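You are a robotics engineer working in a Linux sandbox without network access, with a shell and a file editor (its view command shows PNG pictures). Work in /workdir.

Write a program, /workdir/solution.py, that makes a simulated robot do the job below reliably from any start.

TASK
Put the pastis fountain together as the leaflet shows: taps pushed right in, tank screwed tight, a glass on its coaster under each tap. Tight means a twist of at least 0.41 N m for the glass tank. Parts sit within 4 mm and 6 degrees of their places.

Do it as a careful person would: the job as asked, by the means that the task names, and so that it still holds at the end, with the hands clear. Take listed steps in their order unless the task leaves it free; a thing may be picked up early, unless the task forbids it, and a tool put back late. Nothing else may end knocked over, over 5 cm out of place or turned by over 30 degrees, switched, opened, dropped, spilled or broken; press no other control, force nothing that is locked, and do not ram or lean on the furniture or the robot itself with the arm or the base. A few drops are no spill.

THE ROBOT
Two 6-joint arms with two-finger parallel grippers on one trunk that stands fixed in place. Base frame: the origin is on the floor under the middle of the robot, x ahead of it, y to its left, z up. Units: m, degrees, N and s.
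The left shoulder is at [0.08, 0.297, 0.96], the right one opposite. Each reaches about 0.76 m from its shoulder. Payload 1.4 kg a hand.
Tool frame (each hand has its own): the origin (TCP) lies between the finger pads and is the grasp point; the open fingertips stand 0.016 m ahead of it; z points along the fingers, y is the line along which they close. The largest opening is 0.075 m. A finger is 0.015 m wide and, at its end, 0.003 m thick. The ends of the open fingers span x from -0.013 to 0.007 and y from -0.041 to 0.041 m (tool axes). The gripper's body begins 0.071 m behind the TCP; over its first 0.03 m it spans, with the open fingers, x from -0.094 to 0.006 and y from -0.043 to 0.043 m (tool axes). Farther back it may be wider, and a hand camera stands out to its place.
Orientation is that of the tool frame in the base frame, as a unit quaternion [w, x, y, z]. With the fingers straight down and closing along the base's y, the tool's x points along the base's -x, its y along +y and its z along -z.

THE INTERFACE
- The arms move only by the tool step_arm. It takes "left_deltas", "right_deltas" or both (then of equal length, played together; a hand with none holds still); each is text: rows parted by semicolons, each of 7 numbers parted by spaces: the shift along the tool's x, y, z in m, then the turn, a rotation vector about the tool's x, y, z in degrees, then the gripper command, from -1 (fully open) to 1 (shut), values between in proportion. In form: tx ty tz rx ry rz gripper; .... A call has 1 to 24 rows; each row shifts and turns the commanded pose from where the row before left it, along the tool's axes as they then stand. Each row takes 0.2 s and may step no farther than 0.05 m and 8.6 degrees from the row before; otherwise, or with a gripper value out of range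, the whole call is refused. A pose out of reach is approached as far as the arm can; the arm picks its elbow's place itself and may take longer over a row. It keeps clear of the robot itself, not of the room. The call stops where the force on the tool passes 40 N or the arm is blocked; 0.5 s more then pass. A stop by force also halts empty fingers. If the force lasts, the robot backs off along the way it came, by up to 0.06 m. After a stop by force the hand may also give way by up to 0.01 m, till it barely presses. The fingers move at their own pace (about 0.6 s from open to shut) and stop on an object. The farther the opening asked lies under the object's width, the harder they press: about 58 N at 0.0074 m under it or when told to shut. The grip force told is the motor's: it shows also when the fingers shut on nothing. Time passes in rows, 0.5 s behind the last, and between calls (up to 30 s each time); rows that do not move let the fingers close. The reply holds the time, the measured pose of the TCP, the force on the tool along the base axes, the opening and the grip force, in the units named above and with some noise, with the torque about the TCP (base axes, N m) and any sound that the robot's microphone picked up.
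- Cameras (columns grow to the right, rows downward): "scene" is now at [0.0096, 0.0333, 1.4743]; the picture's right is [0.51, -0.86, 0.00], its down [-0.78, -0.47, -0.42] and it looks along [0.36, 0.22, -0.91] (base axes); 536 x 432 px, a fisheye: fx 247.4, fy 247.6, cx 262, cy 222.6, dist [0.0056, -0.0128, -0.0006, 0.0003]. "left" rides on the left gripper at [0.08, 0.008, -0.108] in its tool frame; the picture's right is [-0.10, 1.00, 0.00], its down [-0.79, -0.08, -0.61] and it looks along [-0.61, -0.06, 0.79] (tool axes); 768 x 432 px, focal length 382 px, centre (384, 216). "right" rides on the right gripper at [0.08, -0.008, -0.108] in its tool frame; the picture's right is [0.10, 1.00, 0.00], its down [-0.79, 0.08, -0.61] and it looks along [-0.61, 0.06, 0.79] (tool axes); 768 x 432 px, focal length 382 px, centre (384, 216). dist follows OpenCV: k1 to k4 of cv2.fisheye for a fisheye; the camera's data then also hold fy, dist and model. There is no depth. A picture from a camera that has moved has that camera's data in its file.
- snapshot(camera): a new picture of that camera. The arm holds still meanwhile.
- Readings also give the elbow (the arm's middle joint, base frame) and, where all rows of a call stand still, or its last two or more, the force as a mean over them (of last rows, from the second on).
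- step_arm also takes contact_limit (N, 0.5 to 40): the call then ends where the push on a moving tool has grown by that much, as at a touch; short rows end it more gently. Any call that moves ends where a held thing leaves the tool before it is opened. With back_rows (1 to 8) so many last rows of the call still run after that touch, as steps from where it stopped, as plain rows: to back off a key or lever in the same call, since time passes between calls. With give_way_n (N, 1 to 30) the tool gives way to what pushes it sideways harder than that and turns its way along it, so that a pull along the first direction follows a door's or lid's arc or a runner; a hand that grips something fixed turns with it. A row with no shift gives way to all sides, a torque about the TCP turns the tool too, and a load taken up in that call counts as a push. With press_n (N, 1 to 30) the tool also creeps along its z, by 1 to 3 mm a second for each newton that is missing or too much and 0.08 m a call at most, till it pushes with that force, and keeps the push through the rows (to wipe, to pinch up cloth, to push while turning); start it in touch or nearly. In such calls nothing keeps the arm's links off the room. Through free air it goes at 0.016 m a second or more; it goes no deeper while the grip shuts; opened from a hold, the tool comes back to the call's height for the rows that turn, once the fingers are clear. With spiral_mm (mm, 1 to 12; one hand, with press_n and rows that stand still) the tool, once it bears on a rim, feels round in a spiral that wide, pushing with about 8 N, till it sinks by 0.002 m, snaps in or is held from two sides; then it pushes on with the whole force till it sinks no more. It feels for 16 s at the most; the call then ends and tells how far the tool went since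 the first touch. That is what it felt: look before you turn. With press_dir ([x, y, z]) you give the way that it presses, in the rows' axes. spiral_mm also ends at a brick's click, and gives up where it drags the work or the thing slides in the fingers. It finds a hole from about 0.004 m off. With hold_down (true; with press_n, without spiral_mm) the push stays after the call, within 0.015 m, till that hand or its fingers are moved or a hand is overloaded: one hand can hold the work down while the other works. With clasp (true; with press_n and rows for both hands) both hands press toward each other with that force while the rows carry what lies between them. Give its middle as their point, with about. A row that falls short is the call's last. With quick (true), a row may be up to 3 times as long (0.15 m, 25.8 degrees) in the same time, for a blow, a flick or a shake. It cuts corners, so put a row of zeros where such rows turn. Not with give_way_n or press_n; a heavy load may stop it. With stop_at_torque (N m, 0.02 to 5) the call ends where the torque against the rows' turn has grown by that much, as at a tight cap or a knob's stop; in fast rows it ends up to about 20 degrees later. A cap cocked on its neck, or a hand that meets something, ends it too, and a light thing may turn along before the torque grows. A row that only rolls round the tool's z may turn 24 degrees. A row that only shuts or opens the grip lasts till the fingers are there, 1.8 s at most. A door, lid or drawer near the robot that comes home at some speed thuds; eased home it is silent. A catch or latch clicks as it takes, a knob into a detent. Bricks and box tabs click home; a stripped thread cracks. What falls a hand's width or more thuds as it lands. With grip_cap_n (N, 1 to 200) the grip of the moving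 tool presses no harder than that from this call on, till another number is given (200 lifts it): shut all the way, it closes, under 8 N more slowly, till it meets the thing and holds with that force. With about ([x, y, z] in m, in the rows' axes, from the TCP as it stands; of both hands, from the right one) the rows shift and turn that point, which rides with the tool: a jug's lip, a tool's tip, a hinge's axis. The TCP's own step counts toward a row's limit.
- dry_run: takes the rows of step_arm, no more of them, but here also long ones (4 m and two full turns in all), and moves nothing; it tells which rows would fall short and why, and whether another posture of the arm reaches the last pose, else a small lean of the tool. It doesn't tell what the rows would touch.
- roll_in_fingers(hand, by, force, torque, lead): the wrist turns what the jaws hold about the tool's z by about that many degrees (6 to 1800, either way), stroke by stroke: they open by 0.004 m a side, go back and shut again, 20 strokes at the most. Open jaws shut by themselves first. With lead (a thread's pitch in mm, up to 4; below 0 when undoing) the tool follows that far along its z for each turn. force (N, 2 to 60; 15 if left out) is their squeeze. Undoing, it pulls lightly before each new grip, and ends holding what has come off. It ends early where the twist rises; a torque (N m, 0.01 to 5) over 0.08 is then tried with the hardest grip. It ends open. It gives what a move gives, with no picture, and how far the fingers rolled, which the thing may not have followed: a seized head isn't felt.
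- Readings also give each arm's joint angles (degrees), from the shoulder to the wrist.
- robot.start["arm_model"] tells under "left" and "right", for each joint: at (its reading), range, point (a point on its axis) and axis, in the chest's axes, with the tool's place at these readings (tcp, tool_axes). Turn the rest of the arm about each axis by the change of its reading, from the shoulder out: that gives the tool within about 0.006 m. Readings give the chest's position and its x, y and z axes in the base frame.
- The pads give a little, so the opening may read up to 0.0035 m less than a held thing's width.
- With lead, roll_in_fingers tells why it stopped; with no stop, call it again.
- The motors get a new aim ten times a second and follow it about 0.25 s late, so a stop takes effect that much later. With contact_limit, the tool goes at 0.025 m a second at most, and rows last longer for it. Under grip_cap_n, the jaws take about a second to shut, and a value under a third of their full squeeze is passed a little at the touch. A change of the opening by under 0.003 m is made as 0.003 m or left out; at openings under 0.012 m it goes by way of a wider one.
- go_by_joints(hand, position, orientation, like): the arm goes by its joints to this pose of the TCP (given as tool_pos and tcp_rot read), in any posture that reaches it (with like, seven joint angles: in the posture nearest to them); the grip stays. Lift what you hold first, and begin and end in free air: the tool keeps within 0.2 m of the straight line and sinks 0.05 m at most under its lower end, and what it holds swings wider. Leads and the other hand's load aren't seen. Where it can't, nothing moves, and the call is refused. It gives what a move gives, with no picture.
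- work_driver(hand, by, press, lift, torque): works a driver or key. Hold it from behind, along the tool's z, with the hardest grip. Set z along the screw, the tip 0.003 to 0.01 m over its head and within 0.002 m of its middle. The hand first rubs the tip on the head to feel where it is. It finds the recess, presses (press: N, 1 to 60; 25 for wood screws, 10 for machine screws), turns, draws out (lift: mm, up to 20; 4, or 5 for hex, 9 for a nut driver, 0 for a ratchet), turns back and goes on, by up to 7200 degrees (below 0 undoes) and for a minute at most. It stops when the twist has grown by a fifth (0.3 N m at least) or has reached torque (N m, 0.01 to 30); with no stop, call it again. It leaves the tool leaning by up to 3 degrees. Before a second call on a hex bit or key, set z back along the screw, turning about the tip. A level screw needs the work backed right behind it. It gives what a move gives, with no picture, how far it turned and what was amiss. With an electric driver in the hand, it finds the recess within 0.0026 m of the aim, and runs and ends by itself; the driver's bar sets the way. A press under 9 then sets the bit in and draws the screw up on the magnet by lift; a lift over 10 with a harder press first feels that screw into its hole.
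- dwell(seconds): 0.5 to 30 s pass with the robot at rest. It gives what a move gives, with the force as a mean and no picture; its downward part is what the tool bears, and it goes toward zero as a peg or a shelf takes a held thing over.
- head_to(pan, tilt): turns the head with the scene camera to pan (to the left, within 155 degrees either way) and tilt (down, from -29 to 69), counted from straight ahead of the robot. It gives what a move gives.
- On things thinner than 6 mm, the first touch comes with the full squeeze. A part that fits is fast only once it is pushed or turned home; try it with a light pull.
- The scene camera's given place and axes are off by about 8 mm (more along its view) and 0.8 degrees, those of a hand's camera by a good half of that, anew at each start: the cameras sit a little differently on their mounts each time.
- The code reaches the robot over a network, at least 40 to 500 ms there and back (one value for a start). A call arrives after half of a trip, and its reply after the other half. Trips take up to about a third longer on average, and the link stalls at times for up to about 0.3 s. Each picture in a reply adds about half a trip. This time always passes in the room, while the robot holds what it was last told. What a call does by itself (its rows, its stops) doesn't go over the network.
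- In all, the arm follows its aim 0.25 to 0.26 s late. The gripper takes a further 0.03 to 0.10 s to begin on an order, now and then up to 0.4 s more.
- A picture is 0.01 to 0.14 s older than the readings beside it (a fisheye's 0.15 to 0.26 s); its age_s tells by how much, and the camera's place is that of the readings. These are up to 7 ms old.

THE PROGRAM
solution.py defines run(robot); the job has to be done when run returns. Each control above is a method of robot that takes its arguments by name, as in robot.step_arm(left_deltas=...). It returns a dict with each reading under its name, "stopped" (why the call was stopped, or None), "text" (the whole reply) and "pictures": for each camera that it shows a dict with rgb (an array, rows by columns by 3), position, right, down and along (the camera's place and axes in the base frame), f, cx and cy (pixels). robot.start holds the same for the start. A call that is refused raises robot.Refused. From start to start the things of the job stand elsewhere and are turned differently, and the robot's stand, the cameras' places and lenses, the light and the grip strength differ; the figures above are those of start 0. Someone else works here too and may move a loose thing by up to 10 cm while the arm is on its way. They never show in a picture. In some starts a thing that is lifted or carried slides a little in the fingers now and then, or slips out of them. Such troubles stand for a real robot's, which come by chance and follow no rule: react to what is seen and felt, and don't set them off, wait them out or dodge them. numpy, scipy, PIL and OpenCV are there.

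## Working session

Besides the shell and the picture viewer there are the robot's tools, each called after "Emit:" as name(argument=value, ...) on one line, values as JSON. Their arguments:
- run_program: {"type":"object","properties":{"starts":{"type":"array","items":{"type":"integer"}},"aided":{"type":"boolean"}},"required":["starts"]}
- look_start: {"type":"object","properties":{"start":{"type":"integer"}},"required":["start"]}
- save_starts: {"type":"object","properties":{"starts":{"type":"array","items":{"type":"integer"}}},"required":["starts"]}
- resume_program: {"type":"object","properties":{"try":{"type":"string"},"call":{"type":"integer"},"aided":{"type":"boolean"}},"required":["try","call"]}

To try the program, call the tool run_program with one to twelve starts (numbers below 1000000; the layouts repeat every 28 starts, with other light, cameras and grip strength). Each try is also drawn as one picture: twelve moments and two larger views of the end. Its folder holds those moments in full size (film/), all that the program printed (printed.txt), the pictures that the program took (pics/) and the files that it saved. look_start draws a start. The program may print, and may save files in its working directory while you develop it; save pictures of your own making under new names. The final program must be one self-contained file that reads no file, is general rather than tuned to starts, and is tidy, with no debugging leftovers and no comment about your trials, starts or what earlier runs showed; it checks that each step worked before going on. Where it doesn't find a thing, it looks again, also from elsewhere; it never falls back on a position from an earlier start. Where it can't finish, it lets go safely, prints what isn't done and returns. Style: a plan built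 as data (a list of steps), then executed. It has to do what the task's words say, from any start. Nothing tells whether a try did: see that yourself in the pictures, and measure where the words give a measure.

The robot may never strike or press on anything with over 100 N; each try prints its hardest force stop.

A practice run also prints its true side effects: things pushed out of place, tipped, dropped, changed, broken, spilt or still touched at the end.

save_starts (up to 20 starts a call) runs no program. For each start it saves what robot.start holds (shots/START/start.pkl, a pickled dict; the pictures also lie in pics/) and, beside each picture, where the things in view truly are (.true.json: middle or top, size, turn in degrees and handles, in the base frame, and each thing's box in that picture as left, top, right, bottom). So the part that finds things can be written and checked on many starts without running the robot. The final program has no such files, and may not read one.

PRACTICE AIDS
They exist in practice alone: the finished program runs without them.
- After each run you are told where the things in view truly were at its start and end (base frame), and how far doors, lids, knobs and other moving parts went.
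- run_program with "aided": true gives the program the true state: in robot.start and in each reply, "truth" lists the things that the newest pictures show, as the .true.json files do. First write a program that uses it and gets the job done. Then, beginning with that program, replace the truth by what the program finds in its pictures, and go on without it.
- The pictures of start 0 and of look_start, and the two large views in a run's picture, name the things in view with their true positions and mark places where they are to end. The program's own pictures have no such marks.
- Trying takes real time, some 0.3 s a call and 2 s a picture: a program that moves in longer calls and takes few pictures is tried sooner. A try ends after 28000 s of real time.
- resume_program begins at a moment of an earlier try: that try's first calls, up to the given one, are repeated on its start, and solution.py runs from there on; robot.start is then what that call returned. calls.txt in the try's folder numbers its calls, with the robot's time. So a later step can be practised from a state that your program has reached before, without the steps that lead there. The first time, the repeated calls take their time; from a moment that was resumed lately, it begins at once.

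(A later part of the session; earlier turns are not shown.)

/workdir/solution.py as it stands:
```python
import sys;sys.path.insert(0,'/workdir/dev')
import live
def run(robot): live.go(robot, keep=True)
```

Emit:
run_program(starts=[244,291,292,293,294,295,296,297,298,299], aided=true)

```text
start 244: the program ran to its end; ended at 880 s after 604 calls; force stops 0; side effects: none; picture: runs/043_start244/film.png
truly, at the start (base frame, m): fountain foot middle [0.592, 0.116, 0.811], turned 151.0 degrees; blue coaster middle [0.434, 0.346, 0.749], turned 153.0 degrees; blue coaster middle [0.397, 0.012, 0.747], turned -27.0 degrees; pastis glass middle [0.552, 0.307, 0.779], turned -90.0 degrees; pastis glass middle [0.552, -0.057, 0.779], turned -90.0 degrees; tap block middle [0.409, 0.223, 0.762], turned -92.0 degrees; little tap middle [0.452, -0.16, 0.771], turned -90.0 degrees; little tap middle [0.532, -0.16, 0.771], turned -90.0 degrees; rubber seal middle [0.452, 0.485, 0.754], turned -90.0 degrees; ice sieve middle [0.561, -0.288, 0.763], turned 1.0 degrees; fountain lid middle [0.419, -0.309, 0.763], turned 22.0 degrees; glass tank middle [0.566, 0.528, 0.792], turned -49.0 degrees; yellow parts board middle [0.567, 0.125, 0.749], turned -90.0 degrees
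truly, at the end (base frame, m): fountain foot middle [0.519, 0.125, 0.811], turned -140.0 degrees; blue coaster middle [0.462, 0.079, 0.767], turned 162.0 degrees; blue coaster middle [0.573, 0.17, 0.767], turned 34.0 degrees; pastis glass middle [0.573, 0.171, 0.801], turned -65.0 degrees; pastis glass middle [0.462, 0.08, 0.801], turned -79.0 degrees; tap block middle [0.519, 0.125, 0.884], turned -142.0 degrees; little tap middle [0.483, 0.097, 0.88], turned -142.0 degrees; ice sieve middle [0.519, 0.124, 0.987], turned 39.0 degrees; fountain lid middle [0.52, 0.124, 1.023], turned 60.0 degrees; glass tank middle [0.519, 0.125, 0.946], turned 113.0 degrees
The fountain is assembled.
done: ['lid'] [] calls 604 real 2737 cpu 151 mem 404

start 291: the program ran to its end; ended at 779 s after 541 calls; force stops 0; side effects: none; picture: runs/043_start291/film.png
truly, at the start (base frame, m): fountain foot middle [0.489, 0.133, 0.811], turned -29.0 degrees; blue coaster middle [0.446, 0.289, 0.749], turned -90.0 degrees; blue coaster middle [0.404, -0.078, 0.749], turned 49.0 degrees; pastis glass middle [0.56, 0.311, 0.779], turned -112.0 degrees; pastis glass middle [0.589, -0.066, 0.779], turned -117.0 degrees; tap block middle [0.445, 0.384, 0.762], turned -90.0 degrees; little tap middle [0.45, -0.171, 0.771], turned -90.0 degrees; little tap middle [0.53, -0.171, 0.771], turned -90.0 degrees; rubber seal middle [0.444, 0.474, 0.754], turned -90.0 degrees; ice sieve middle [0.545, -0.27, 0.763], turned -90.0 degrees; fountain lid middle [0.466, -0.322, 0.763], turned -94.0 degrees; glass tank middle [0.58, 0.444, 0.792], turned 28.0 degrees; yellow parts board middle [0.562, 0.115, 0.749], turned -90.0 degrees
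truly, at the end (base frame, m): fountain foot middle [0.482, 0.088, 0.81], turned -1.0 degrees; blue coaster middle [0.411, 0.088, 0.765], turned -105.0 degrees; pastis glass middle [0.554, 0.088, 0.801], turned -128.0 degrees; pastis glass middle [0.411, 0.088, 0.799], turned -103.0 degrees; tap block middle [0.482, 0.088, 0.883], turned 178.0 degrees; little tap middle [0.525, 0.087, 0.88], turned 0.0 degrees; little tap middle [0.438, 0.09, 0.879], turned 176.0 degrees; rubber seal middle [0.481, 0.088, 0.892], turned -137.0 degrees; ice sieve middle [0.48, 0.087, 0.986], turned -47.0 degrees; fountain lid middle [0.481, 0.087, 1.022], turned -51.0 degrees; glass tank middle [0.481, 0.088, 0.945], turned -164.0 degrees
The fountain is assembled.
done: ['lid'] [] calls 541 real 2500 cpu 135 mem 443

start 292: the program ran to its end; ended at 874 s after 605 calls; force stops 0; side effects: none; picture: runs/043_start292/film.png
truly, at the start (base frame, m): fountain foot middle [0.587, 0.033, 0.811], turned 1.0 degrees; blue coaster middle [0.422, 0.354, 0.749], turned -42.0 degrees; blue coaster middle [0.393, -0.032, 0.746], turned 107.0 degrees; pastis glass middle [0.552, 0.257, 0.779], turned -90.0 degrees; pastis glass middle [0.547, -0.085, 0.779], turned 95.0 degrees; tap block middle [0.427, 0.492, 0.762], turned 157.0 degrees; little tap middle [0.452, -0.21, 0.771], turned -90.0 degrees; little tap middle [0.532, -0.21, 0.771], turned -90.0 degrees; rubber seal middle [0.452, 0.435, 0.754], turned -90.0 degrees; ice sieve middle [0.506, -0.35, 0.763], turned 176.0 degrees; fountain lid middle [0.417, -0.298, 0.763], turned 152.0 degrees; glass tank middle [0.599, 0.42, 0.792], turned 124.0 degrees; yellow parts board middle [0.567, 0.075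, 0.749], turned -90.0 degrees
truly, at the end (base frame, m): fountain foot middle [0.504, 0.093, 0.811], turned 50.0 degrees; blue coaster middle [0.458, 0.039, 0.767], turned -145.0 degrees; blue coaster middle [0.549, 0.149, 0.767], turned 158.0 degrees; pastis glass middle [0.55, 0.149, 0.801], turned -69.0 degrees; pastis glass middle [0.458, 0.04, 0.801], turned 116.0 degrees; tap block middle [0.504, 0.093, 0.884], turned 48.0 degrees; little tap middle [0.533, 0.126, 0.88], turned 48.0 degrees; little tap middle [0.474, 0.061, 0.88], turned -133.0 degrees; rubber seal middle [0.503, 0.094, 0.893], turned -83.0 degrees; ice sieve middle [0.503, 0.093, 0.987], turned -135.0 degrees; fountain lid middle [0.504, 0.093, 1.023], turned -167.0 degrees; glass tank middle [0.504, 0.093, 0.946], turned -82.0 degrees
The fountain is assembled.
done: ['lid'] ['lid: the tank is not where it was', 'lid: the tank is not where it was'] calls 605 real 2585 cpu 134 mem 391

start 293: the program ran to its end; ended at 1027 s after 589 calls; force stops 0; side effects: none; picture: runs/043_start293/film.png
truly, at the start (base frame, m): fountain foot middle [0.572, 0.232, 0.811], turned 164.0 degrees; blue coaster middle [0.406, 0.368, 0.749], turned -134.0 degrees; blue coaster middle [0.397, 0.06, 0.748], turned -45.0 degrees; pastis glass middle [0.56, 0.421, 0.779], turned -178.0 degrees; pastis glass middle [0.562, 0.103, 0.779], turned 172.0 degrees; tap block middle [0.388, 0.196, 0.759], turned 41.0 degrees; little tap middle [0.451, -0.099, 0.771], turned -90.0 degrees; little tap middle [0.531, -0.098, 0.771], turned -90.0 degrees; rubber seal middle [0.446, 0.546, 0.754], turned -90.0 degrees; ice sieve middle [0.578, -0.193, 0.763], turned 7.0 degrees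; fountain lid middle [0.428, -0.243, 0.763], turned 117.0 degrees; glass tank middle [0.548, 0.603, 0.792], turned 127.0 degrees; yellow parts board middle [0.564, 0.187, 0.749], turned -90.0 degrees
truly, at the end (base frame, m): fountain foot middle [0.544, 0.278, 0.811], turned -140.0 degrees; blue coaster middle [0.488, 0.231, 0.767], turned -124.0 degrees; blue coaster middle [0.598, 0.324, 0.767], turned -2.0 degrees; pastis glass middle [0.598, 0.324, 0.801], turned -168.0 degrees; pastis glass middle [0.49, 0.231, 0.801], turned -164.0 degrees; tap block middle [0.544, 0.278, 0.884], turned 37.0 degrees; little tap middle [0.509, 0.251, 0.88], turned -143.0 degrees; ice sieve middle [0.543, 0.277, 0.987], turned 59.0 degrees; fountain lid middle [0.543, 0.277, 1.023], turned -176.0 degrees; glass tank middle [0.544, 0.278, 0.946], turned -53.0 degrees
The fountain is assembled.
done: ['lid'] [] calls 589 real 2921 cpu 129 mem 296

start 294: the program ran to its end; ended at 925 s after 645 calls; force stops 0; side effects: none; picture: runs/043_start294/film.png
truly, at the start (base frame, m): fountain foot middle [0.578, 0.033, 0.811], turned 18.0 degrees; blue coaster middle [0.419, 0.188, 0.749], turned 151.0 degrees; blue coaster middle [0.389, -0.095, 0.749], turned 52.0 degrees; pastis glass middle [0.536, 0.248, 0.779], turned -90.0 degrees; pastis glass middle [0.506, -0.133, 0.779], turned -44.0 degrees; tap block middle [0.436, 0.36, 0.762], turned -148.0 degrees; little tap middle [0.433, -0.218, 0.771], turned -90.0 degrees; little tap middle [0.513, -0.219, 0.771], turned -90.0 degrees; rubber seal middle [0.437, 0.427, 0.754], turned -90.0 degrees; ice sieve middle [0.468, -0.346, 0.763], turned -16.0 degrees; fountain lid middle [0.584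, -0.237, 0.763], turned -66.0 degrees; glass tank middle [0.542, 0.376, 0.792], turned -90.0 degrees; yellow parts board middle [0.55, 0.066, 0.749], turned -90.0 degrees
truly, at the end (base frame, m): fountain foot middle [0.502, 0.072, 0.811], turned 9.0 degrees; blue coaster middle [0.432, 0.061, 0.767], turned 161.0 degrees; blue coaster middle [0.573, 0.085, 0.767], turned 78.0 degrees; pastis glass middle [0.433, 0.063, 0.801], turned -33.0 degrees; tap block middle [0.502, 0.072, 0.884], turned -172.0 degrees; little tap middle [0.458, 0.067, 0.88], turned -174.0 degrees; ice sieve middle [0.502, 0.073, 0.987], turned 24.0 degrees; fountain lid middle [0.501, 0.073, 1.023], turned -59.0 degrees; glass tank middle [0.502, 0.072, 0.946], turned 71.0 degrees
The fountain is assembled.
done: ['lid'] ['foot: the left hand cannot reach along its way', 'foot: the foot had to be let go'] calls 645 real 2770 cpu 152 mem 437

start 295: the program ran to its end; ended at 785 s after 581 calls; force stops 0; side effects: none; picture: runs/043_start295/film.png
truly, at the start (base frame, m): fountain foot middle [0.597, 0.071, 0.811], turned 95.0 degrees; blue coaster middle [0.433, 0.258, 0.749], turned -15.0 degrees; blue coaster middle [0.389, -0.11, 0.746], turned 115.0 degrees; pastis glass middle [0.556, 0.306, 0.779], turned -97.0 degrees; pastis glass middle [0.576, -0.128, 0.779], turned -114.0 degrees; tap block middle [0.465, 0.086, 0.762], turned 93.0 degrees; little tap middle [0.446, -0.218, 0.771], turned -90.0 degrees; little tap middle [0.526, -0.219, 0.771], turned -90.0 degrees; rubber seal middle [0.45, 0.427, 0.754], turned -90.0 degrees; ice sieve middle [0.568, -0.319, 0.763], turned 107.0 degrees; fountain lid middle [0.45, -0.35, 0.763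], turned 108.0 degrees; glass tank middle [0.574, 0.475, 0.792], turned -67.0 degrees
truly, at the end (base frame, m): fountain foot middle [0.45, 0.042, 0.811], turned 79.0 degrees; blue coaster middle [0.463, 0.113, 0.767], turned -101.0 degrees; blue coaster middle [0.438, -0.029, 0.767], turned 151.0 degrees; pastis glass middle [0.465, 0.111, 0.801], turned -153.0 degrees; pastis glass middle [0.439, -0.028, 0.801], turned -79.0 degrees; tap block middle [0.45, 0.042, 0.884], turned 76.0 degrees; little tap middle [0.44, 0.0, 0.88], turned -103.0 degrees; little tap middle [0.461, 0.085, 0.88], turned 77.0 degrees; ice sieve middle [0.45, 0.042, 0.987], turned 154.0 degrees; fountain lid middle [0.449, 0.041, 1.023], turned 155.0 degrees; glass tank middle [0.45, 0.042, 0.946], turned 90.0 degrees
The fountain is assembled.
done: ['lid'] [] calls 581 real 2458 cpu 130 mem 464

start 296: the program ran to its end; ended at 937 s after 578 calls; force stops 0; side effects: fountain lid on the floor; picture: runs/043_start296/film.png
truly, at the start (base frame, m): fountain foot middle [0.414, 0.232, 0.811], turned 178.0 degrees; blue coaster middle [0.326, 0.346, 0.749], turned -105.0 degrees; blue coaster middle [0.308, 0.028, 0.749], turned -179.0 degrees; pastis glass middle [0.452, 0.357, 0.779], turned -90.0 degrees; pastis glass middle [0.475, -0.019, 0.779], turned -165.0 degrees; tap block middle [0.308, 0.6, 0.762], turned 125.0 degrees; little tap middle [0.352, -0.11, 0.771], turned -90.0 degrees; little tap middle [0.432, -0.11, 0.771], turned -90.0 degrees; rubber seal middle [0.352, 0.535, 0.754], turned -90.0 degrees; ice sieve middle [0.454, -0.235, 0.763], turned -168.0 degrees; fountain lid middle [0.322, -0.228, 0.763], turned 44.0 degrees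; glass tank middle [0.472, 0.528, 0.792], turned -87.0 degrees; yellow parts board middle [0.467, 0.175, 0.749], turned -90.0 degrees
truly, at the end (base frame, m): fountain foot middle [0.413, 0.119, 0.811], turned 169.0 degrees; blue coaster middle [0.483, 0.104, 0.767], turned -161.0 degrees; blue coaster middle [0.344, 0.132, 0.767], turned -145.0 degrees; pastis glass middle [0.345, 0.132, 0.801], turned -116.0 degrees; pastis glass middle [0.486, 0.104, 0.801], turned -147.0 degrees; tap block middle [0.413, 0.119, 0.884], turned -13.0 degrees; little tap middle [0.37, 0.129, 0.88], turned 166.0 degrees; little tap middle [0.456, 0.109, 0.88], turned -12.0 degrees; rubber seal middle [0.413, 0.119, 0.893], turned -164.0 degrees; ice sieve middle [0.412, 0.119, 0.987], turned -137.0 degrees; fountain lid middle [0.195, 2.887, 0.017], turned -139.0 degrees; glass tank middle [0.413, 0.119, 0.946], turned 53.0 degrees
Stopped because there is no clear way for the left arm.
Not done: lid
done: ['sieve'] ['lid: the lid is not where it was', 'lid: there is no clear way for the left arm', 'lid: there is no clear way for the left arm', 'lid: there is no clear way for the left arm', 'lid: there is no clear way for the left arm', 'lid: there is no clear way for the left arm'] calls 578 real 2832 cpu 160 mem 420

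start 297: the program ran to its end; ended at 735 s after 541 calls; force stops 0; side effects: none; picture: runs/043_start297/film.png
truly, at the start (base frame, m): fountain foot middle [0.495, 0.115, 0.811], turned -2.0 degrees; blue coaster middle [0.422, 0.345, 0.749], turned -70.0 degrees; blue coaster middle [0.415, -0.005, 0.749], turned 132.0 degrees; pastis glass middle [0.533, 0.006, 0.779], turned -90.0 degrees; tap block middle [0.395, 0.493, 0.762], turned 175.0 degrees; little tap middle [0.433, -0.097, 0.771], turned -90.0 degrees; little tap middle [0.513, -0.097, 0.771], turned -90.0 degrees; rubber seal middle [0.431, 0.548, 0.754], turned -90.0 degrees; ice sieve middle [0.554, -0.239, 0.763], turned 127.0 degrees; fountain lid middle [0.423, -0.265, 0.759], turned -176.0 degrees; glass tank middle [0.529, 0.441, 0.792], turned 101.0 degrees; yellow parts board middle [0.547, 0.188, 0.749], turned -90.0 degrees
truly, at the end (base frame, m): fountain foot middle [0.495, 0.116, 0.811], turned -2.0 degrees; blue coaster middle [0.424, 0.118, 0.767], turned -102.0 degrees; blue coaster middle [0.567, 0.114, 0.767], turned 144.0 degrees; pastis glass middle [0.425, 0.117, 0.801], turned 57.0 degrees; tap block middle [0.495, 0.115, 0.884], turned -3.0 degrees; little tap middle [0.451, 0.118, 0.88], turned 176.0 degrees; ice sieve middle [0.496, 0.115, 0.987], turned -177.0 degrees; fountain lid middle [0.496, 0.114, 1.023], turned -104.0 degrees; glass tank middle [0.495, 0.115, 0.946], turned -92.0 degrees
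The fountain is assembled.
done: ['lid'] ['lid: the lid cannot be put in its place as it is held'] calls 541 real 2262 cpu 119 mem 362

start 298: the program ran to its end; ended at 859 s after 599 calls; force stops 0; side effects: none; picture: runs/043_start298/film.png
truly, at the start (base frame, m): fountain foot middle [0.491, 0.03, 0.811], turned 103.0 degrees; blue coaster middle [0.369, 0.088, 0.749], turned -93.0 degrees; blue coaster middle [0.357, -0.062, 0.749], turned -124.0 degrees; pastis glass middle [0.529, 0.231, 0.779], turned 64.0 degrees; pastis glass middle [0.496, -0.172, 0.779], turned 174.0 degrees; tap block middle [0.382, 0.469, 0.76], turned -128.0 degrees; little tap middle [0.383, -0.265, 0.771], turned -91.0 degrees; little tap middle [0.463, -0.266, 0.771], turned -91.0 degrees; rubber seal middle [0.391, 0.38, 0.754], turned -91.0 degrees; ice sieve middle [0.519, -0.354, 0.763], turned 56.0 degrees; fountain lid middle [0.379, -0.159, 0.763], turned 174.0 degrees; glass tank middle [0.395, 0.281, 0.792], turned 69.0 degrees; yellow parts board middle [0.502, 0.019, 0.749], turned -91.0 degrees
truly, at the end (base frame, m): fountain foot middle [0.453, -0.01, 0.811], turned 79.0 degrees; blue coaster middle [0.439, -0.081, 0.767], turned -87.0 degrees; blue coaster middle [0.465, 0.061, 0.767], turned -179.0 degrees; pastis glass middle [0.467, 0.06, 0.801], turned -6.0 degrees; pastis glass middle [0.44, -0.08, 0.801], turned -150.0 degrees; tap block middle [0.453, -0.01, 0.884], turned -104.0 degrees; little tap middle [0.463, 0.033, 0.88], turned 76.0 degrees; little tap middle [0.442, -0.053, 0.88], turned -103.0 degrees; ice sieve middle [0.452, -0.01, 0.987], turned 90.0 degrees; fountain lid middle [0.451, -0.01, 1.023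], turned -168.0 degrees; glass tank middle [0.453, -0.01, 0.946], turned -119.0 degrees
The fountain is assembled.
done: ['lid'] [] calls 599 real 2638 cpu 154 mem 528

start 299: the program ran to its end; ended at 854 s after 570 calls; force stops 0; side effects: none; picture: runs/043_start299/film.png
truly, at the start (base frame, m): fountain foot middle [0.524, 0.126, 0.811], turned -172.0 degrees; blue coaster middle [0.404, 0.252, 0.749], turned 147.0 degrees; blue coaster middle [0.423, 0.007, 0.749], turned -72.0 degrees; pastis glass middle [0.586, 0.235, 0.779], turned 177.0 degrees; pastis glass middle [0.543, -0.11, 0.779], turned -89.0 degrees; tap block middle [0.52, 0.482, 0.762], turned -30.0 degrees; little tap middle [0.445, -0.215, 0.771], turned -89.0 degrees; little tap middle [0.525, -0.214, 0.771], turned -89.0 degrees; rubber seal middle [0.431, 0.43, 0.754], turned -89.0 degrees; ice sieve middle [0.544, -0.341, 0.763], turned 104.0 degrees; fountain lid middle [0.413, -0.302, 0.763], turned 175.0 degrees; glass tank middle [0.574, 0.344, 0.792], turned -115.0 degrees; yellow parts board middle [0.554, 0.072, 0.749], turned -89.0 degrees
truly, at the end (base frame, m): fountain foot middle [0.524, 0.126, 0.811], turned -172.0 degrees; blue coaster middle [0.452, 0.116, 0.767], turned 154.0 degrees; blue coaster middle [0.594, 0.136, 0.767], turned -48.0 degrees; pastis glass middle [0.453, 0.117, 0.801], turned -67.0 degrees; tap block middle [0.524, 0.126, 0.884], turned -175.0 degrees; little tap middle [0.48, 0.122, 0.88], turned -175.0 degrees; ice sieve middle [0.524, 0.125, 0.987], turned 151.0 degrees; fountain lid middle [0.524, 0.125, 1.023], turned -152.0 degrees; glass tank middle [0.524, 0.126, 0.946], turned 59.0 degrees
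The fountain is assembled.
done: ['lid'] ['first coaster: the coaster is not where it was'] calls 570 real 2525 cpu 127 mem 380
```

```bash
cd /workdir && cp bak/solution_041.py solution.py && md5sum solution.py bak/solution_041.py bak/solution_i.py && wc -l solution.py bak/solution_i.py && ls && ls dev | head -100 && ps aux --sort=-%cpu | head -5
```

```text
2b1b30ef6accbef419901639d8cff293  solution.py
2b1b30ef6accbef419901639d8cff293  bak/solution_041.py
1ff1d90a93b88a4a737e379d3416f46b  bak/solution_i.py
  2422 solution.py
  2455 bak/solution_i.py
  4877 total
bak
dev
pics
runs
shots
solution.py
src
start0
__pycache__
a.png
after.py
b.png
build.py
cal_cache.py
ck
crop.py
devlog.py
e2.py
e3.py
e4.py
e5.py
e6.py
e7.py
e8.py
ed.py
edits
env.py
f1.py
fake.py
fits.py
fits2.py
g2.py
g_hand.py
g_parts.py
geo.py
harness.py
j2.py
j3.py
j4.py
j5.py
jl.py
jl2.py
kfit.py
kfit2.py
kin0.py
lg.py
lib0.py
lint.py
live.py
m0.png
m1.png
mask_left.png
mask_right.png
mkck.py
mm.py
mont.py
o1.txt
o2.txt
pic.py
plan28.py
plot.py
pv.py
replay.py
sfm.py
stub.py
sup.py
t1.py
t10.py
t11.py
t12.py
t13.py
t14.py
t15.py
t16.py
t17.py
t18.py
t19.py
t2.py
t20.py
t21.py
t22.py
t23.py
t24.py
t25.py
t26.py
t27.py
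t28.py
t29.py
t3.py
t30.py
t31.py
t32.py
t33.py
t34.py
t35.py
t36.py
t37.py
t38.py
t39.py
t4.py
t40.py
t41.py
t42.py
t43.py
t44.py
t45.py
t46.py
t47.py
USER       PID %CPU %MEM    VSZ   RSS TTY      STAT START   TIME COMMAND
root      9504  0.9  0.0      0     0 ?        I    Dec27   5:08 [kdamond.0]
root         1  0.6  0.3  67604 15132 ?        S<Ll Dec27   7:42 /process_api --firecracker-init --addr 0.0.0.0:2024 --max-ws-buffer-size 32768 --block-local-connections --log-vsock-port 5002 --control-vsock-port 5001 --listen-vsock-port 2024 --tcp-readiness-only --auth-required
root     14300  0.0  0.0      0     0 ?        I    04:11   0:00 [kworker/0:2-virtio_vsock]
```

```bash
cd /workdir && python3 dev/lg.py 043 2>&1 | cut -c1-220 | head -120
```

```text
== start244 63 survey max err 4 | 63 foot: foL30/0 [0.517 0.124] 40 | 84 1coaster: coL20/0 tilt22 a4 =-0.8/0.1 (-1 0 0) | 112 2coaster: coL30/0 a4 =-0.2/0.7 (-2 0 0) | 138 1glass: glL30/0 a5 a5 =1.2/1.6 (0 1 0) | 184 2gl
   387 NOTE thread True
 twist 61 ..24 18 8 9 21 87 =0.1/0.4 (0 0 1) | 500 sieve: siR30/0 siL38/0 a5 =-0.1/0.8 (-1 0 -2) | 551 lid: liR30/0 liL38/0 a5 =-2.1/1.9 (1 0 0)
== start291 63 survey max err 4 | 63 foot: foL18/0 [0.484 0.086] -1 | 83 1coaster: coL20/0 a5 =-0.3/0.6 (-1 1 2) | 113 2coaster: coL30/0 a4 =-0.5/1.7 (1 0 0) | 140 1glass: glL30/0 a5 =0.8/0.3 (0 0 0) | 169 2glass: glR38/
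   374 NOTE thread True
 twist 60 ..8 -4 2 9 16 76 =0.3/0.3 (-1 0 1) | 484 sieve: siR45/0 a4 =-1.7/3.3 (0 0 -2) | 511 lid: liR52/0 a5 =-1.7/1.8 (1 0 0)
== start292 63 survey max err 4 | 63 foot: foL34/0 [0.503 0.094] 51 | 83 1coaster: coL10/0 tilt20 a4 =-0.4/0.5 (-1 1 0) | 112 2coaster: coL10/0 a4 =-0.6/0.7 (0 1 0) | 140 1glass: glL20/0 a5 =0.5/0.7 (1 0 0) | 168 2glass:
   376 NOTE thread True
 twist 61 ..11 15 14 44 64 78 =0.3/0.3 (0 0 1) | 489 sieve: siR52/0 a4 =-1.4/2.5 (0 1 -2) | 517 lid: liR52/0
   532 ?? truth fountain lid [0.512, 0.095, 1.053] -165.0 1
   533 TROUBLE Missing('the tank is not where it was') fit>run>tries>look>sight>refit
 | 533 lid:
   533 find tank [0.505 0.093 0.947]
   541 found [0.506 0.090 0.946] tilt 1 [0.504, 0.093, 0.946]
   545 ?? truth fountain lid [0.51, 0.093, 1.069] -164.0 2
   546 TROUBLE Missing('the tank is not where it was') fit>run>tries>look>sight>refit
 | 546 lid:
   546 find tank [0.505 0.093 0.947]
   554 found [0.507 0.091 0.946] tilt 1 [0.504, 0.093, 0.946]
 liR52/0 a4 =-1.3/1.5 (1 0 0)
== start293 63 survey max err 4 | 63 foot: foL18/0 [0.544 0.277] 40 | 84 1coaster: coL20/0 tilt26 a5 =-0.6/0.5 (-1 0 0) | 115 2coaster: coL30/0 a4 =-0.2/0.7 (0 -1 0) | 141 1glass: glL30/0 a5 =0.9/0.5 (0 -1 0) | 169 2glas
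   384 NOTE thread True
 twist 64 ..18 12 37 48 67 93 =0.4/0.1 (0 0 1) | 503 sieve: siR30/0 siL38/0 a5 =-0.1/0.5 (-1 0 -2) | 557 lid: liL45/0 a5 =-1.7/1.0 (0 0 0)
== start294 63 survey max err 6 | 63 foot: foL34/1
   68 TROUBLE Trouble('the left hand cannot reach along its way') stand>transfer>take>line
 | 68 foot:
   70 TROUBLE Missing('the foot had to be let go') stand>free_hands>set_aside
 | 70 foot:
   70 find foot [0.576 0.031 0.814]
   78 found [0.574 0.034 0.812] tilt 1 [0.578, 0.033, 0.811]
 foL34/1
   90 ?? truth fountain foot [0.569, 0.037, 0.813] 17.0 1
   92 ?? truth fountain foot [0.561, 0.04, 0.822] 17.0 1
   94 ?? truth fountain foot [0.524, 0.061, 0.847] 10.0 1
 [0.499 0.073] 10 | 105 1coaster: coL20/0 a4 a4 a4 a5 a5 a5 =-0.6/1.2 (0 2 0) | 212 2coaster: coL30/0 a4 =-0.5/1.2 (0 -1 0) | 240 1glass: glL30/0 a5 =1.0/1.5 (0 -1 0) | 271 2glass: glR30/0 a5 =1.3/1.0 (1 2 0) | 301 block
   469 NOTE thread True
 twist 62 ..7 9 21 46 70 90 =0.4/0.3 (0 0 1) | 583 sieve: siR52/0 a5 =1.3/2.8 (0 0 -2) | 615 lid: liR52/0 a4 =-0.3/0.6 (-1 0 0)
== start295 63 survey max err 4 | 63 foot: blL38/0 foL34/1 [0.448 0.041] 79 | 100 1coaster: coL30/0 a5 =-0.0/1.1 (-1 0 0) | 129 2coaster: coR30/0 tilt21 a4 =-0.4/1.3 (2 0 0) | 159 1glass: glL30/0 a5 =2.6/1.3 (2 -2 0) | 1
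   411 NOTE thread True
 twist 62 ..4 5 22 49 69 89 =0.4/0.1 (0 0 1) | 525 sieve: siR38/0 a5 =-0.9/0.4 (0 0 -2) | 554 lid: liR38/0 a4 =-1.3/0.6 (-1 -1 0)
== start296 63 survey max err 4 | 63 foot: foL25/0 [0.413 0.117] -11 | 84 1coaster: coL10/0 a4 =-0.5/1.2 (-1 0 0) | 111 2coaster: coL30/0 a4 =-0.3/1.3 (2 0 0) | 137 1glass: glL30/0 a5 =0.8/1.7 (3 0 0) | 173 2glass: glL20
   364 NOTE thread True
 twist 63 ..3 5 12 24 67 85 =0.5/0.5 (0 0 1) | 482 sieve: siR45/0 a5 =-0.1/0.9 (-1 0 -2) | 512 lid: liL38/0
   525 !! stopped in row 14 (left hand): the held thing left the tool; the commanded pose is now the measured one None
   525 TROUBLE Missing('the lid is not where it was') fit>run>move>follow>send
 | 525 lid:
   527 find lid [0.389 0.003 1.035]
   530 ?? truth fountain lid [-0.078, 3.319, 0.029] 59.0 93
   532 ?? truth fountain lid [0.221, 2.91, 0.017] 162.0 127
   534 ?? truth fountain lid [0.241, 2.89, 0.017] -45.0 127
   537 ?? truth fountain lid [0.195, 2.887, 0.017] -139.0 127
   538 TROUBLE in find Trouble('there is no clear way for the left arm')
   538 TROUBLE Trouble('there is no clear way for the left arm') recover>regain>find>overlooks>overlook>picture_from>move>way
 | 538 lid:
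   538 find lid [0.389 0.003 1.035]
   548 TROUBLE in find Trouble('there is no clear way for the left arm')
   548 TROUBLE Trouble('there is no clear way for the left arm') recover>regain>find>overlooks>overlook>picture_from>move>way
 | 548 lid:
   548 find lid [0.389 0.003 1.035]
   558 TROUBLE in find Trouble('there is no clear way for the left arm')
   558 TROUBLE Trouble('there is no clear way for the left arm') recover>regain>find>overlooks>overlook>picture_from>move>way
 | 558 lid:
   558 find lid [0.389 0.003 1.035]
   568 TROUBLE in find Trouble('there is no clear way for the left arm')
   568 TROUBLE Trouble('there is no clear way for the left arm') recover>regain>find>overlooks>overlook>picture_from>move>way
 | 568 lid:
   568 find lid [0.389 0.003 1.035]
   578 TROUBLE in find Trouble('there is no clear way for the left arm')
   578 TROUBLE Trouble('there is no clear way for the left arm') recover>regain>find>overlooks>overlook>picture_from>move>way

== start297 63 survey max err 5 | 63 foot: [0.491 0.115] -2 | 63 1coaster: coL20/0 a4 =-0.4/0.5 (0 2 0) | 88 2coaster: coL30/0 a4 =-0.5/1.5 (1 0 0) | 114 1glass: glL30/0 a5 =1.0/1.1 (2 2 0) | 144 2glass: glL30/0 a5 =1.0/
   343 NOTE thread True
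 twist 62 ..4 17 27 44 61 71 =0.5/0.6 (0 0 1) | 458 sieve: siR52/0 a5 =0.7/3.3 (-1 0 -2) | 489 lid: liR52/0 tilt27
   497 TROUBLE Trouble('the lid cannot be put in its place as it is held') fit>fetch>turn_for>best_turn
 | 497 lid: liL45/0 a5 =-3.2/2.6 (0 -1 0)
== start298 63 survey max err 4 | 63 foot: foL25/1 [0.449 -0.012] 79 | 81 1coaster: coL30/0 a5 =-0.3/0.9 (-1 0 0) | 111 2coaster: coR38/0 a4 =-0.0/1.6 (0 -1 0) | 138 1glass: glL30/0 a5 a5 =2.0/2.4 (2 0 0) | 186 2glass: g
   415 NOTE thread True
 twist 64 ..14 45 59 66 62 73 =0.7/0.6 (0 0 1) | 533 sieve: siR38/0 a5 =-0.8/1.1 (0 0 -2) | 564 lid: liL38/0 a5 =-1.0/1.0 (-1 0 0)
== start299 63 survey max err 4 | 63 foot: [0.520 0.126] 8 | 63 1coaster: coL20/0
   66 ?? truth blue coaster [0.453, -0.087, 0.749] -71.0 0
   66 TROUBLE Missing('the coaster is not where it was') fit>fetch>take>grasp>refit
 | 66 1coaster:
   66 find coaster [0.421 0.007 0.750]
   78 found [0.450 -0.086 0.750] tilt 1 [0.453, -0.087, 0.749]
 coL20/0 a3 =-0.4/0.3 (-1 0 0) | 101 2coaster: coL30/0 a4 =-0.4/0.5 (-1 -1 0) | 127 1glass: glL30/0 a5 =0.8/0.3 (1 0 0) | 157 2glass: glR38/0 a5 =0.8/0.9 (1 2 0) | 186 block: blL30/0 a8X a5 =0.3/0.5 (-1 0 0) | 235 1tap: 
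   372 NOTE thread True
 twist 61 ..9 12 12 16 52 74 =0.3/0.6 (0 0 1) | 484 sieve: siR30/0 siL38/0 a5 =-0.9/1.0 (-1 -1 -2) | 534 lid: liL52/0 a5 =-0.7/1.2 (0 0 0)
```

```bash
cd /workdir && grep -n "def " src/p9_job.py | head -100; sed -n '/def find/,/def regain/p' src/p9_job.py | head -150
```

```text
11:    def __init__(self, robot):
18:    def other(self, arm):
21:    def move(self, arm, tool):
25:    def park(self, arm):
34:    def survey(self, kinds, change):
47:    def screens(self, *things):
51:    def refit(self, things, views, doubt=DOUBT, axes=np.eye(3), least=0.6, far=True):
65:        def fit_from(offset, widen, reach):
80:    def refit_load(self, arm, view):
96:    def posts(self, arm, things, way, beside):
115:    def watch(self, things, way, beside=()):
132:    def picture_from(self, arm, tool):
138:    def overlook(self, point, heading):
152:    def overlooks(self, points, headings):
156:    def find(self, thing):
201:    def grasp(self, hold):
222:    def take(self, hold, way_out):
227:    def release(self, arm, grip):
233:    def lower(self, arm, goal, way_out, force):
242:    def shove(self, arm, way_out, force):
258:    def turn_for(self, arm, step, seat):
261:    def set_down(self, arm, place):
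271:    def transfer(self, thing, place):
277:    def stage(self, thing, step, seat):
284:    def tip_over(self, thing):
290:    def set_aside(self, arm):
304:    def let_down(self, arm):
320:    def __init__(self, job, arm, step, turn, watcher):
327:    def tool_at(self, out):
331:    def stray(self):
336:    def look(self):
343:    def back_off(self):
346:    def look_from_above(self):
353:    def approach(self):
369:    def probe_for(self, attempt):
373:    def is_home(self, attempt):
378:    def tries(self):
395:    def run(self):
416:    def __init__(self, rig, arm, step, seat):
423:    def posture(self, angle):
427:    def stroke(self):
445:    def regrip(self):
455:    def tighten(self):
472:    def probe_for(self, attempt):
477:    def is_home(self, attempt):
501:    def __init__(self, robot, plan):
510:    def seat(self, step):
513:    def way_out(self, step):
516:    def offset(self, step):
523:    def at_seat(self, step):
527:    def lodged(self, step):
532:    def carry_along(self, step, offset, besides=()):
538:    def sight(self, step, views, same_distance=False, far=True):
546:    def check(self, step, view):
565:    def verify(self, step, arm):
576:    def choose(self, step):
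584:    def free_hands(self):
589:    def fetch(self, step):
607:    def grasp_in_place(self, step):
615:    def stand(self, step):
622:    def fit(self, step):
629:    def plug(self, step):
640:    def screw(self, step):
662:    def look_over(self):
669:    def riders(self, thing):
677:    def regain(self, thing):
697:    def review(self, step):
703:    def recover(self):
718:    def perform(self, step):
731:    def next_step(self):
734:    def work(self):
748:    def leave(self):
757:    def run(self):
769:def leaflet():
786:def run(robot):
    def find(self, thing):
        """Looks for a thing that was missed: where it was, near there, then all over the board.

        What is found at a new place has to show again in fresh pictures.
        """
        board, kind = self.room.board, thing.kind
        others = [own for own in self.room.things if own not in self.lost and own.hold is None]
        was = carry(inverse(board), thing.middle)
        last = was * [1, 1, 0]
        spots = grid((-0.25, 0.22), (-0.55, 0.55), 0.005)
        solids = [solid for own in others for solid in own.solids]
        free, open_above = (gap(solids, carry(board, np.insert(spots, 2, height + 0.005, axis=1))) > 0
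                            for height in (0, FOOT_TOP))
        around = [last + [x, y, 0] for x, y in ((-0.07, 0.07), (0.07, 0.07), (0.07, -0.07), (-0.07, -0.07))]
        everywhere = np.insert(grid((-0.08, 0.09), (-0.42, 0.43), 0.14), 2, 0, axis=1)
        views = []
        if was[2] > 0.1:
            with contextlib.suppress(Trouble):
                views = self.watch([thing], UP)
        for points, reach, least in (([was] * 3, 0.13, 0.68), (around, 0.2, 0.62), (everywhere, 1.0, 0.55)):
            views += self.overlooks(carry(board, np.array(points)), (-55, 0, 55))
            for place in (thing.place, thing.origin):
                middle = carry(place, kind.middle)
                fit = refine(thing.shape, place, nearest_views(views, middle), [0.003] * 3 + [2] * 3, 10, pose(middle),
                             self.screens(thing))
                if fit.sureness > 0.68 * thing.clarity:
                    thing.place, thing.clarity = fit.place, 0.8 * thing.clarity
                    return
            near = np.linalg.norm(spots - last[:2], axis=1) < reach
            grounds = [(board, spots[near & free]), (board @ shift(z=FOOT_TOP), spots[near & ~free & open_above])]
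            fits = loose_fits(kind, 1, grounds, views, others)
            if kind is not FOOT and not pick_out([kind], fits, others, 0.9):
                fits += askew_fits(kind, board, spots[near], views, others)
            for found in pick_out([kind] * 2, fits, others, least):
                taken = self.overlooks([found.middle] * 2, (30, -30))
                fit = refine(found.shape, found.place, taken, [0.002] * 3 + [2] * 3, 8, pose(found.middle),
                             self.screens(found, thing))
                if fit.sureness > 0.5 * kind.clarity:
                    thing.place, thing.on_stand = found.place, False
                    return
                views += taken
        raise Trouble(f"the {kind.name} cannot be found")

    # handling

    def grasp(self, hold):
        arm, thing, grip = hold.arm, hold.thing, hold.grip
        self.park(self.other(arm))
        self.rig.fingers(arm, grip.opening)
        for turn in range(3):
            short = thing.place @ hold.tool @ shift(z=-STAND_OFF)
            if turn == 0 or distance(arm.tool, short) > 0.006:
                self.move(arm, short)
                self.refit([thing], [self.rig.picture(arm)])
        goal = thing.place @ hold.tool
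        self.rig.line(arm, goal, 0.015)
        self.rig.settle(arm, goal, goal[:3, 1], tolerance=0.0011)
        if distance(arm.tool, goal) < 0.003 + 0.05 * grip.width:
            self.rig.fingers(arm, 0, grip.force)
        if not -0.005 < arm.width - grip.width < 0.003:
            self.release(arm, grip)
            raise Missing(thing)
        off = inverse(arm.tool) @ goal
        arm.load, thing.grip, thing.on_stand, thing.origin = thing, grip, False, thing.place
        thing.hold = shift(off[0, 3], 0, off[2, 3]) @ inverse(hold.tool)

    def take(self, hold, way_out):
        self.grasp(hold)
        self.rig.line(hold.arm, displaced(hold.arm.tool, way_out), 0.012)
        self.refit_load(hold.arm, self.rig.picture(hold.arm))

    def release(self, arm, grip):
        if arm.load:
            arm.unload()
        self.rig.fingers(arm, grip.opening)
        self.rig.line(arm, arm.tool @ shift(z=-STAND_OFF), 0.015)

    def lower(self, arm, goal, way_out, force):
        """Moves the tool to a pose against a way out, or until its load is stopped, and presses there."""
        for _ in range(20):
            left = (arm.tool - goal)[:3, 3] @ way_out
            self.rig.line(arm, displaced(goal, way_out * max(left - 0.013, -0.0012)), 0.005, push=0)
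            if not 0.0005 < (arm.tool - goal)[:3, 3] @ way_out < left - 0.001:
                break
        self.shove(arm, way_out, force)

    def shove(self, arm, way_out, force):
        """Presses the thing in a hand against a way out until it yields no more, and eases off.

        A push that the robot stops is made again more gently.
        """
        for _ in range(4):
            before = arm.tool
            try:
                self.rig.press(arm, -force * way_out, arm.load.place[:3, 3])
            except Stopped:
                force *= 0.75
            else:
                if distance(arm.tool, before) < 0.002:
                    break
        self.rig.press(arm)

    def turn_for(self, arm, step, seat):
        return best_turn(self.room, arm, (arm.load.kind, arm.load.hold), arm.load.grip.opening, step, seat)

    def set_down(self, arm, place):
        """Stands the thing in a hand on the board."""
        thing = arm.load
        thing.hold = thing.hold @ inverse(self.turn_for(arm, ON_BOARD, place))
        self.move(arm, shift(z=LIFT) @ place @ inverse(thing.hold))
        self.refit_load(arm, self.rig.picture(arm))
        self.lower(arm, place @ inverse(thing.hold), UP, 1.0)
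        self.release(arm, thing.grip)
        self.refit([thing], [self.rig.picture(arm)], 1.6 * DOUBT)

    def transfer(self, thing, place):
        """Moves a thing to a place on the board."""
        hold = best_hold(self.room, thing, ON_BOARD, place)
        self.take(hold, LIFT * UP)
        self.set_down(hold.arm, place)

    def stage(self, thing, step, seat):
        """Moves a thing to where it is easier to bring to a seat, if that helps; returns whether it can get there."""
        cost, place = stopover(self.room, thing, step, seat)
        if place is not None:
            self.transfer(thing, place)
        return np.isfinite(cost)

    def tip_over(self, thing):
        """Lets a thing that lies on one side fall on the other; it then has to be looked for."""
        place = tipping_place(self.room, thing)
        self.stage(thing, ON_BOARD, place)
        self.transfer(thing, place)

    def set_aside(self, arm):
        """Puts the thing in a hand on a free spot of the board nearby, unless it already rests on the board."""
        thing = arm.load
        if self.room.height_of(thing) < 0.003:
            self.release(arm, thing.grip)
            raise Missing(thing, "had to be let go")
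        for stances in (lying(thing) or standing(thing), every_way(pose(rotation=thing.place[:3, :3]))):
            places, costs = spare_places(self.room, thing, stances)
            tools = places[:, None] @ thing.kind.turns @ inverse(thing.hold)
            costs += strain(arm, tools, LIFT * UP, self.room, thing.grip.opening).min(1)
            if np.isfinite(costs.min()):
                return self.set_down(arm, places[np.argmin(costs)])
        raise Trouble(f"the {thing.kind.name} cannot be put down as it is held")

    def let_down(self, arm):
        """Lowers the thing in a hand onto whatever is under it, and lets go."""
```

```bash
cd /workdir && ls runs | tail -12; tail -60 runs/043*296*/printed.txt | cut -c1-200
```

```text
042_start289
042_start290
043_start244
043_start291
043_start292
043_start293
043_start294
043_start295
043_start296
043_start297
043_start298
043_start299
Stopped because there is no clear way for the left arm.
Not done: lid
done: ['sieve'] ['lid: the lid is not where it was', 'lid: there is no clear way for the left arm', 'lid: there is no clear way for the left arm', 'lid: there is no clear way for the left arm', 'lid: 
```

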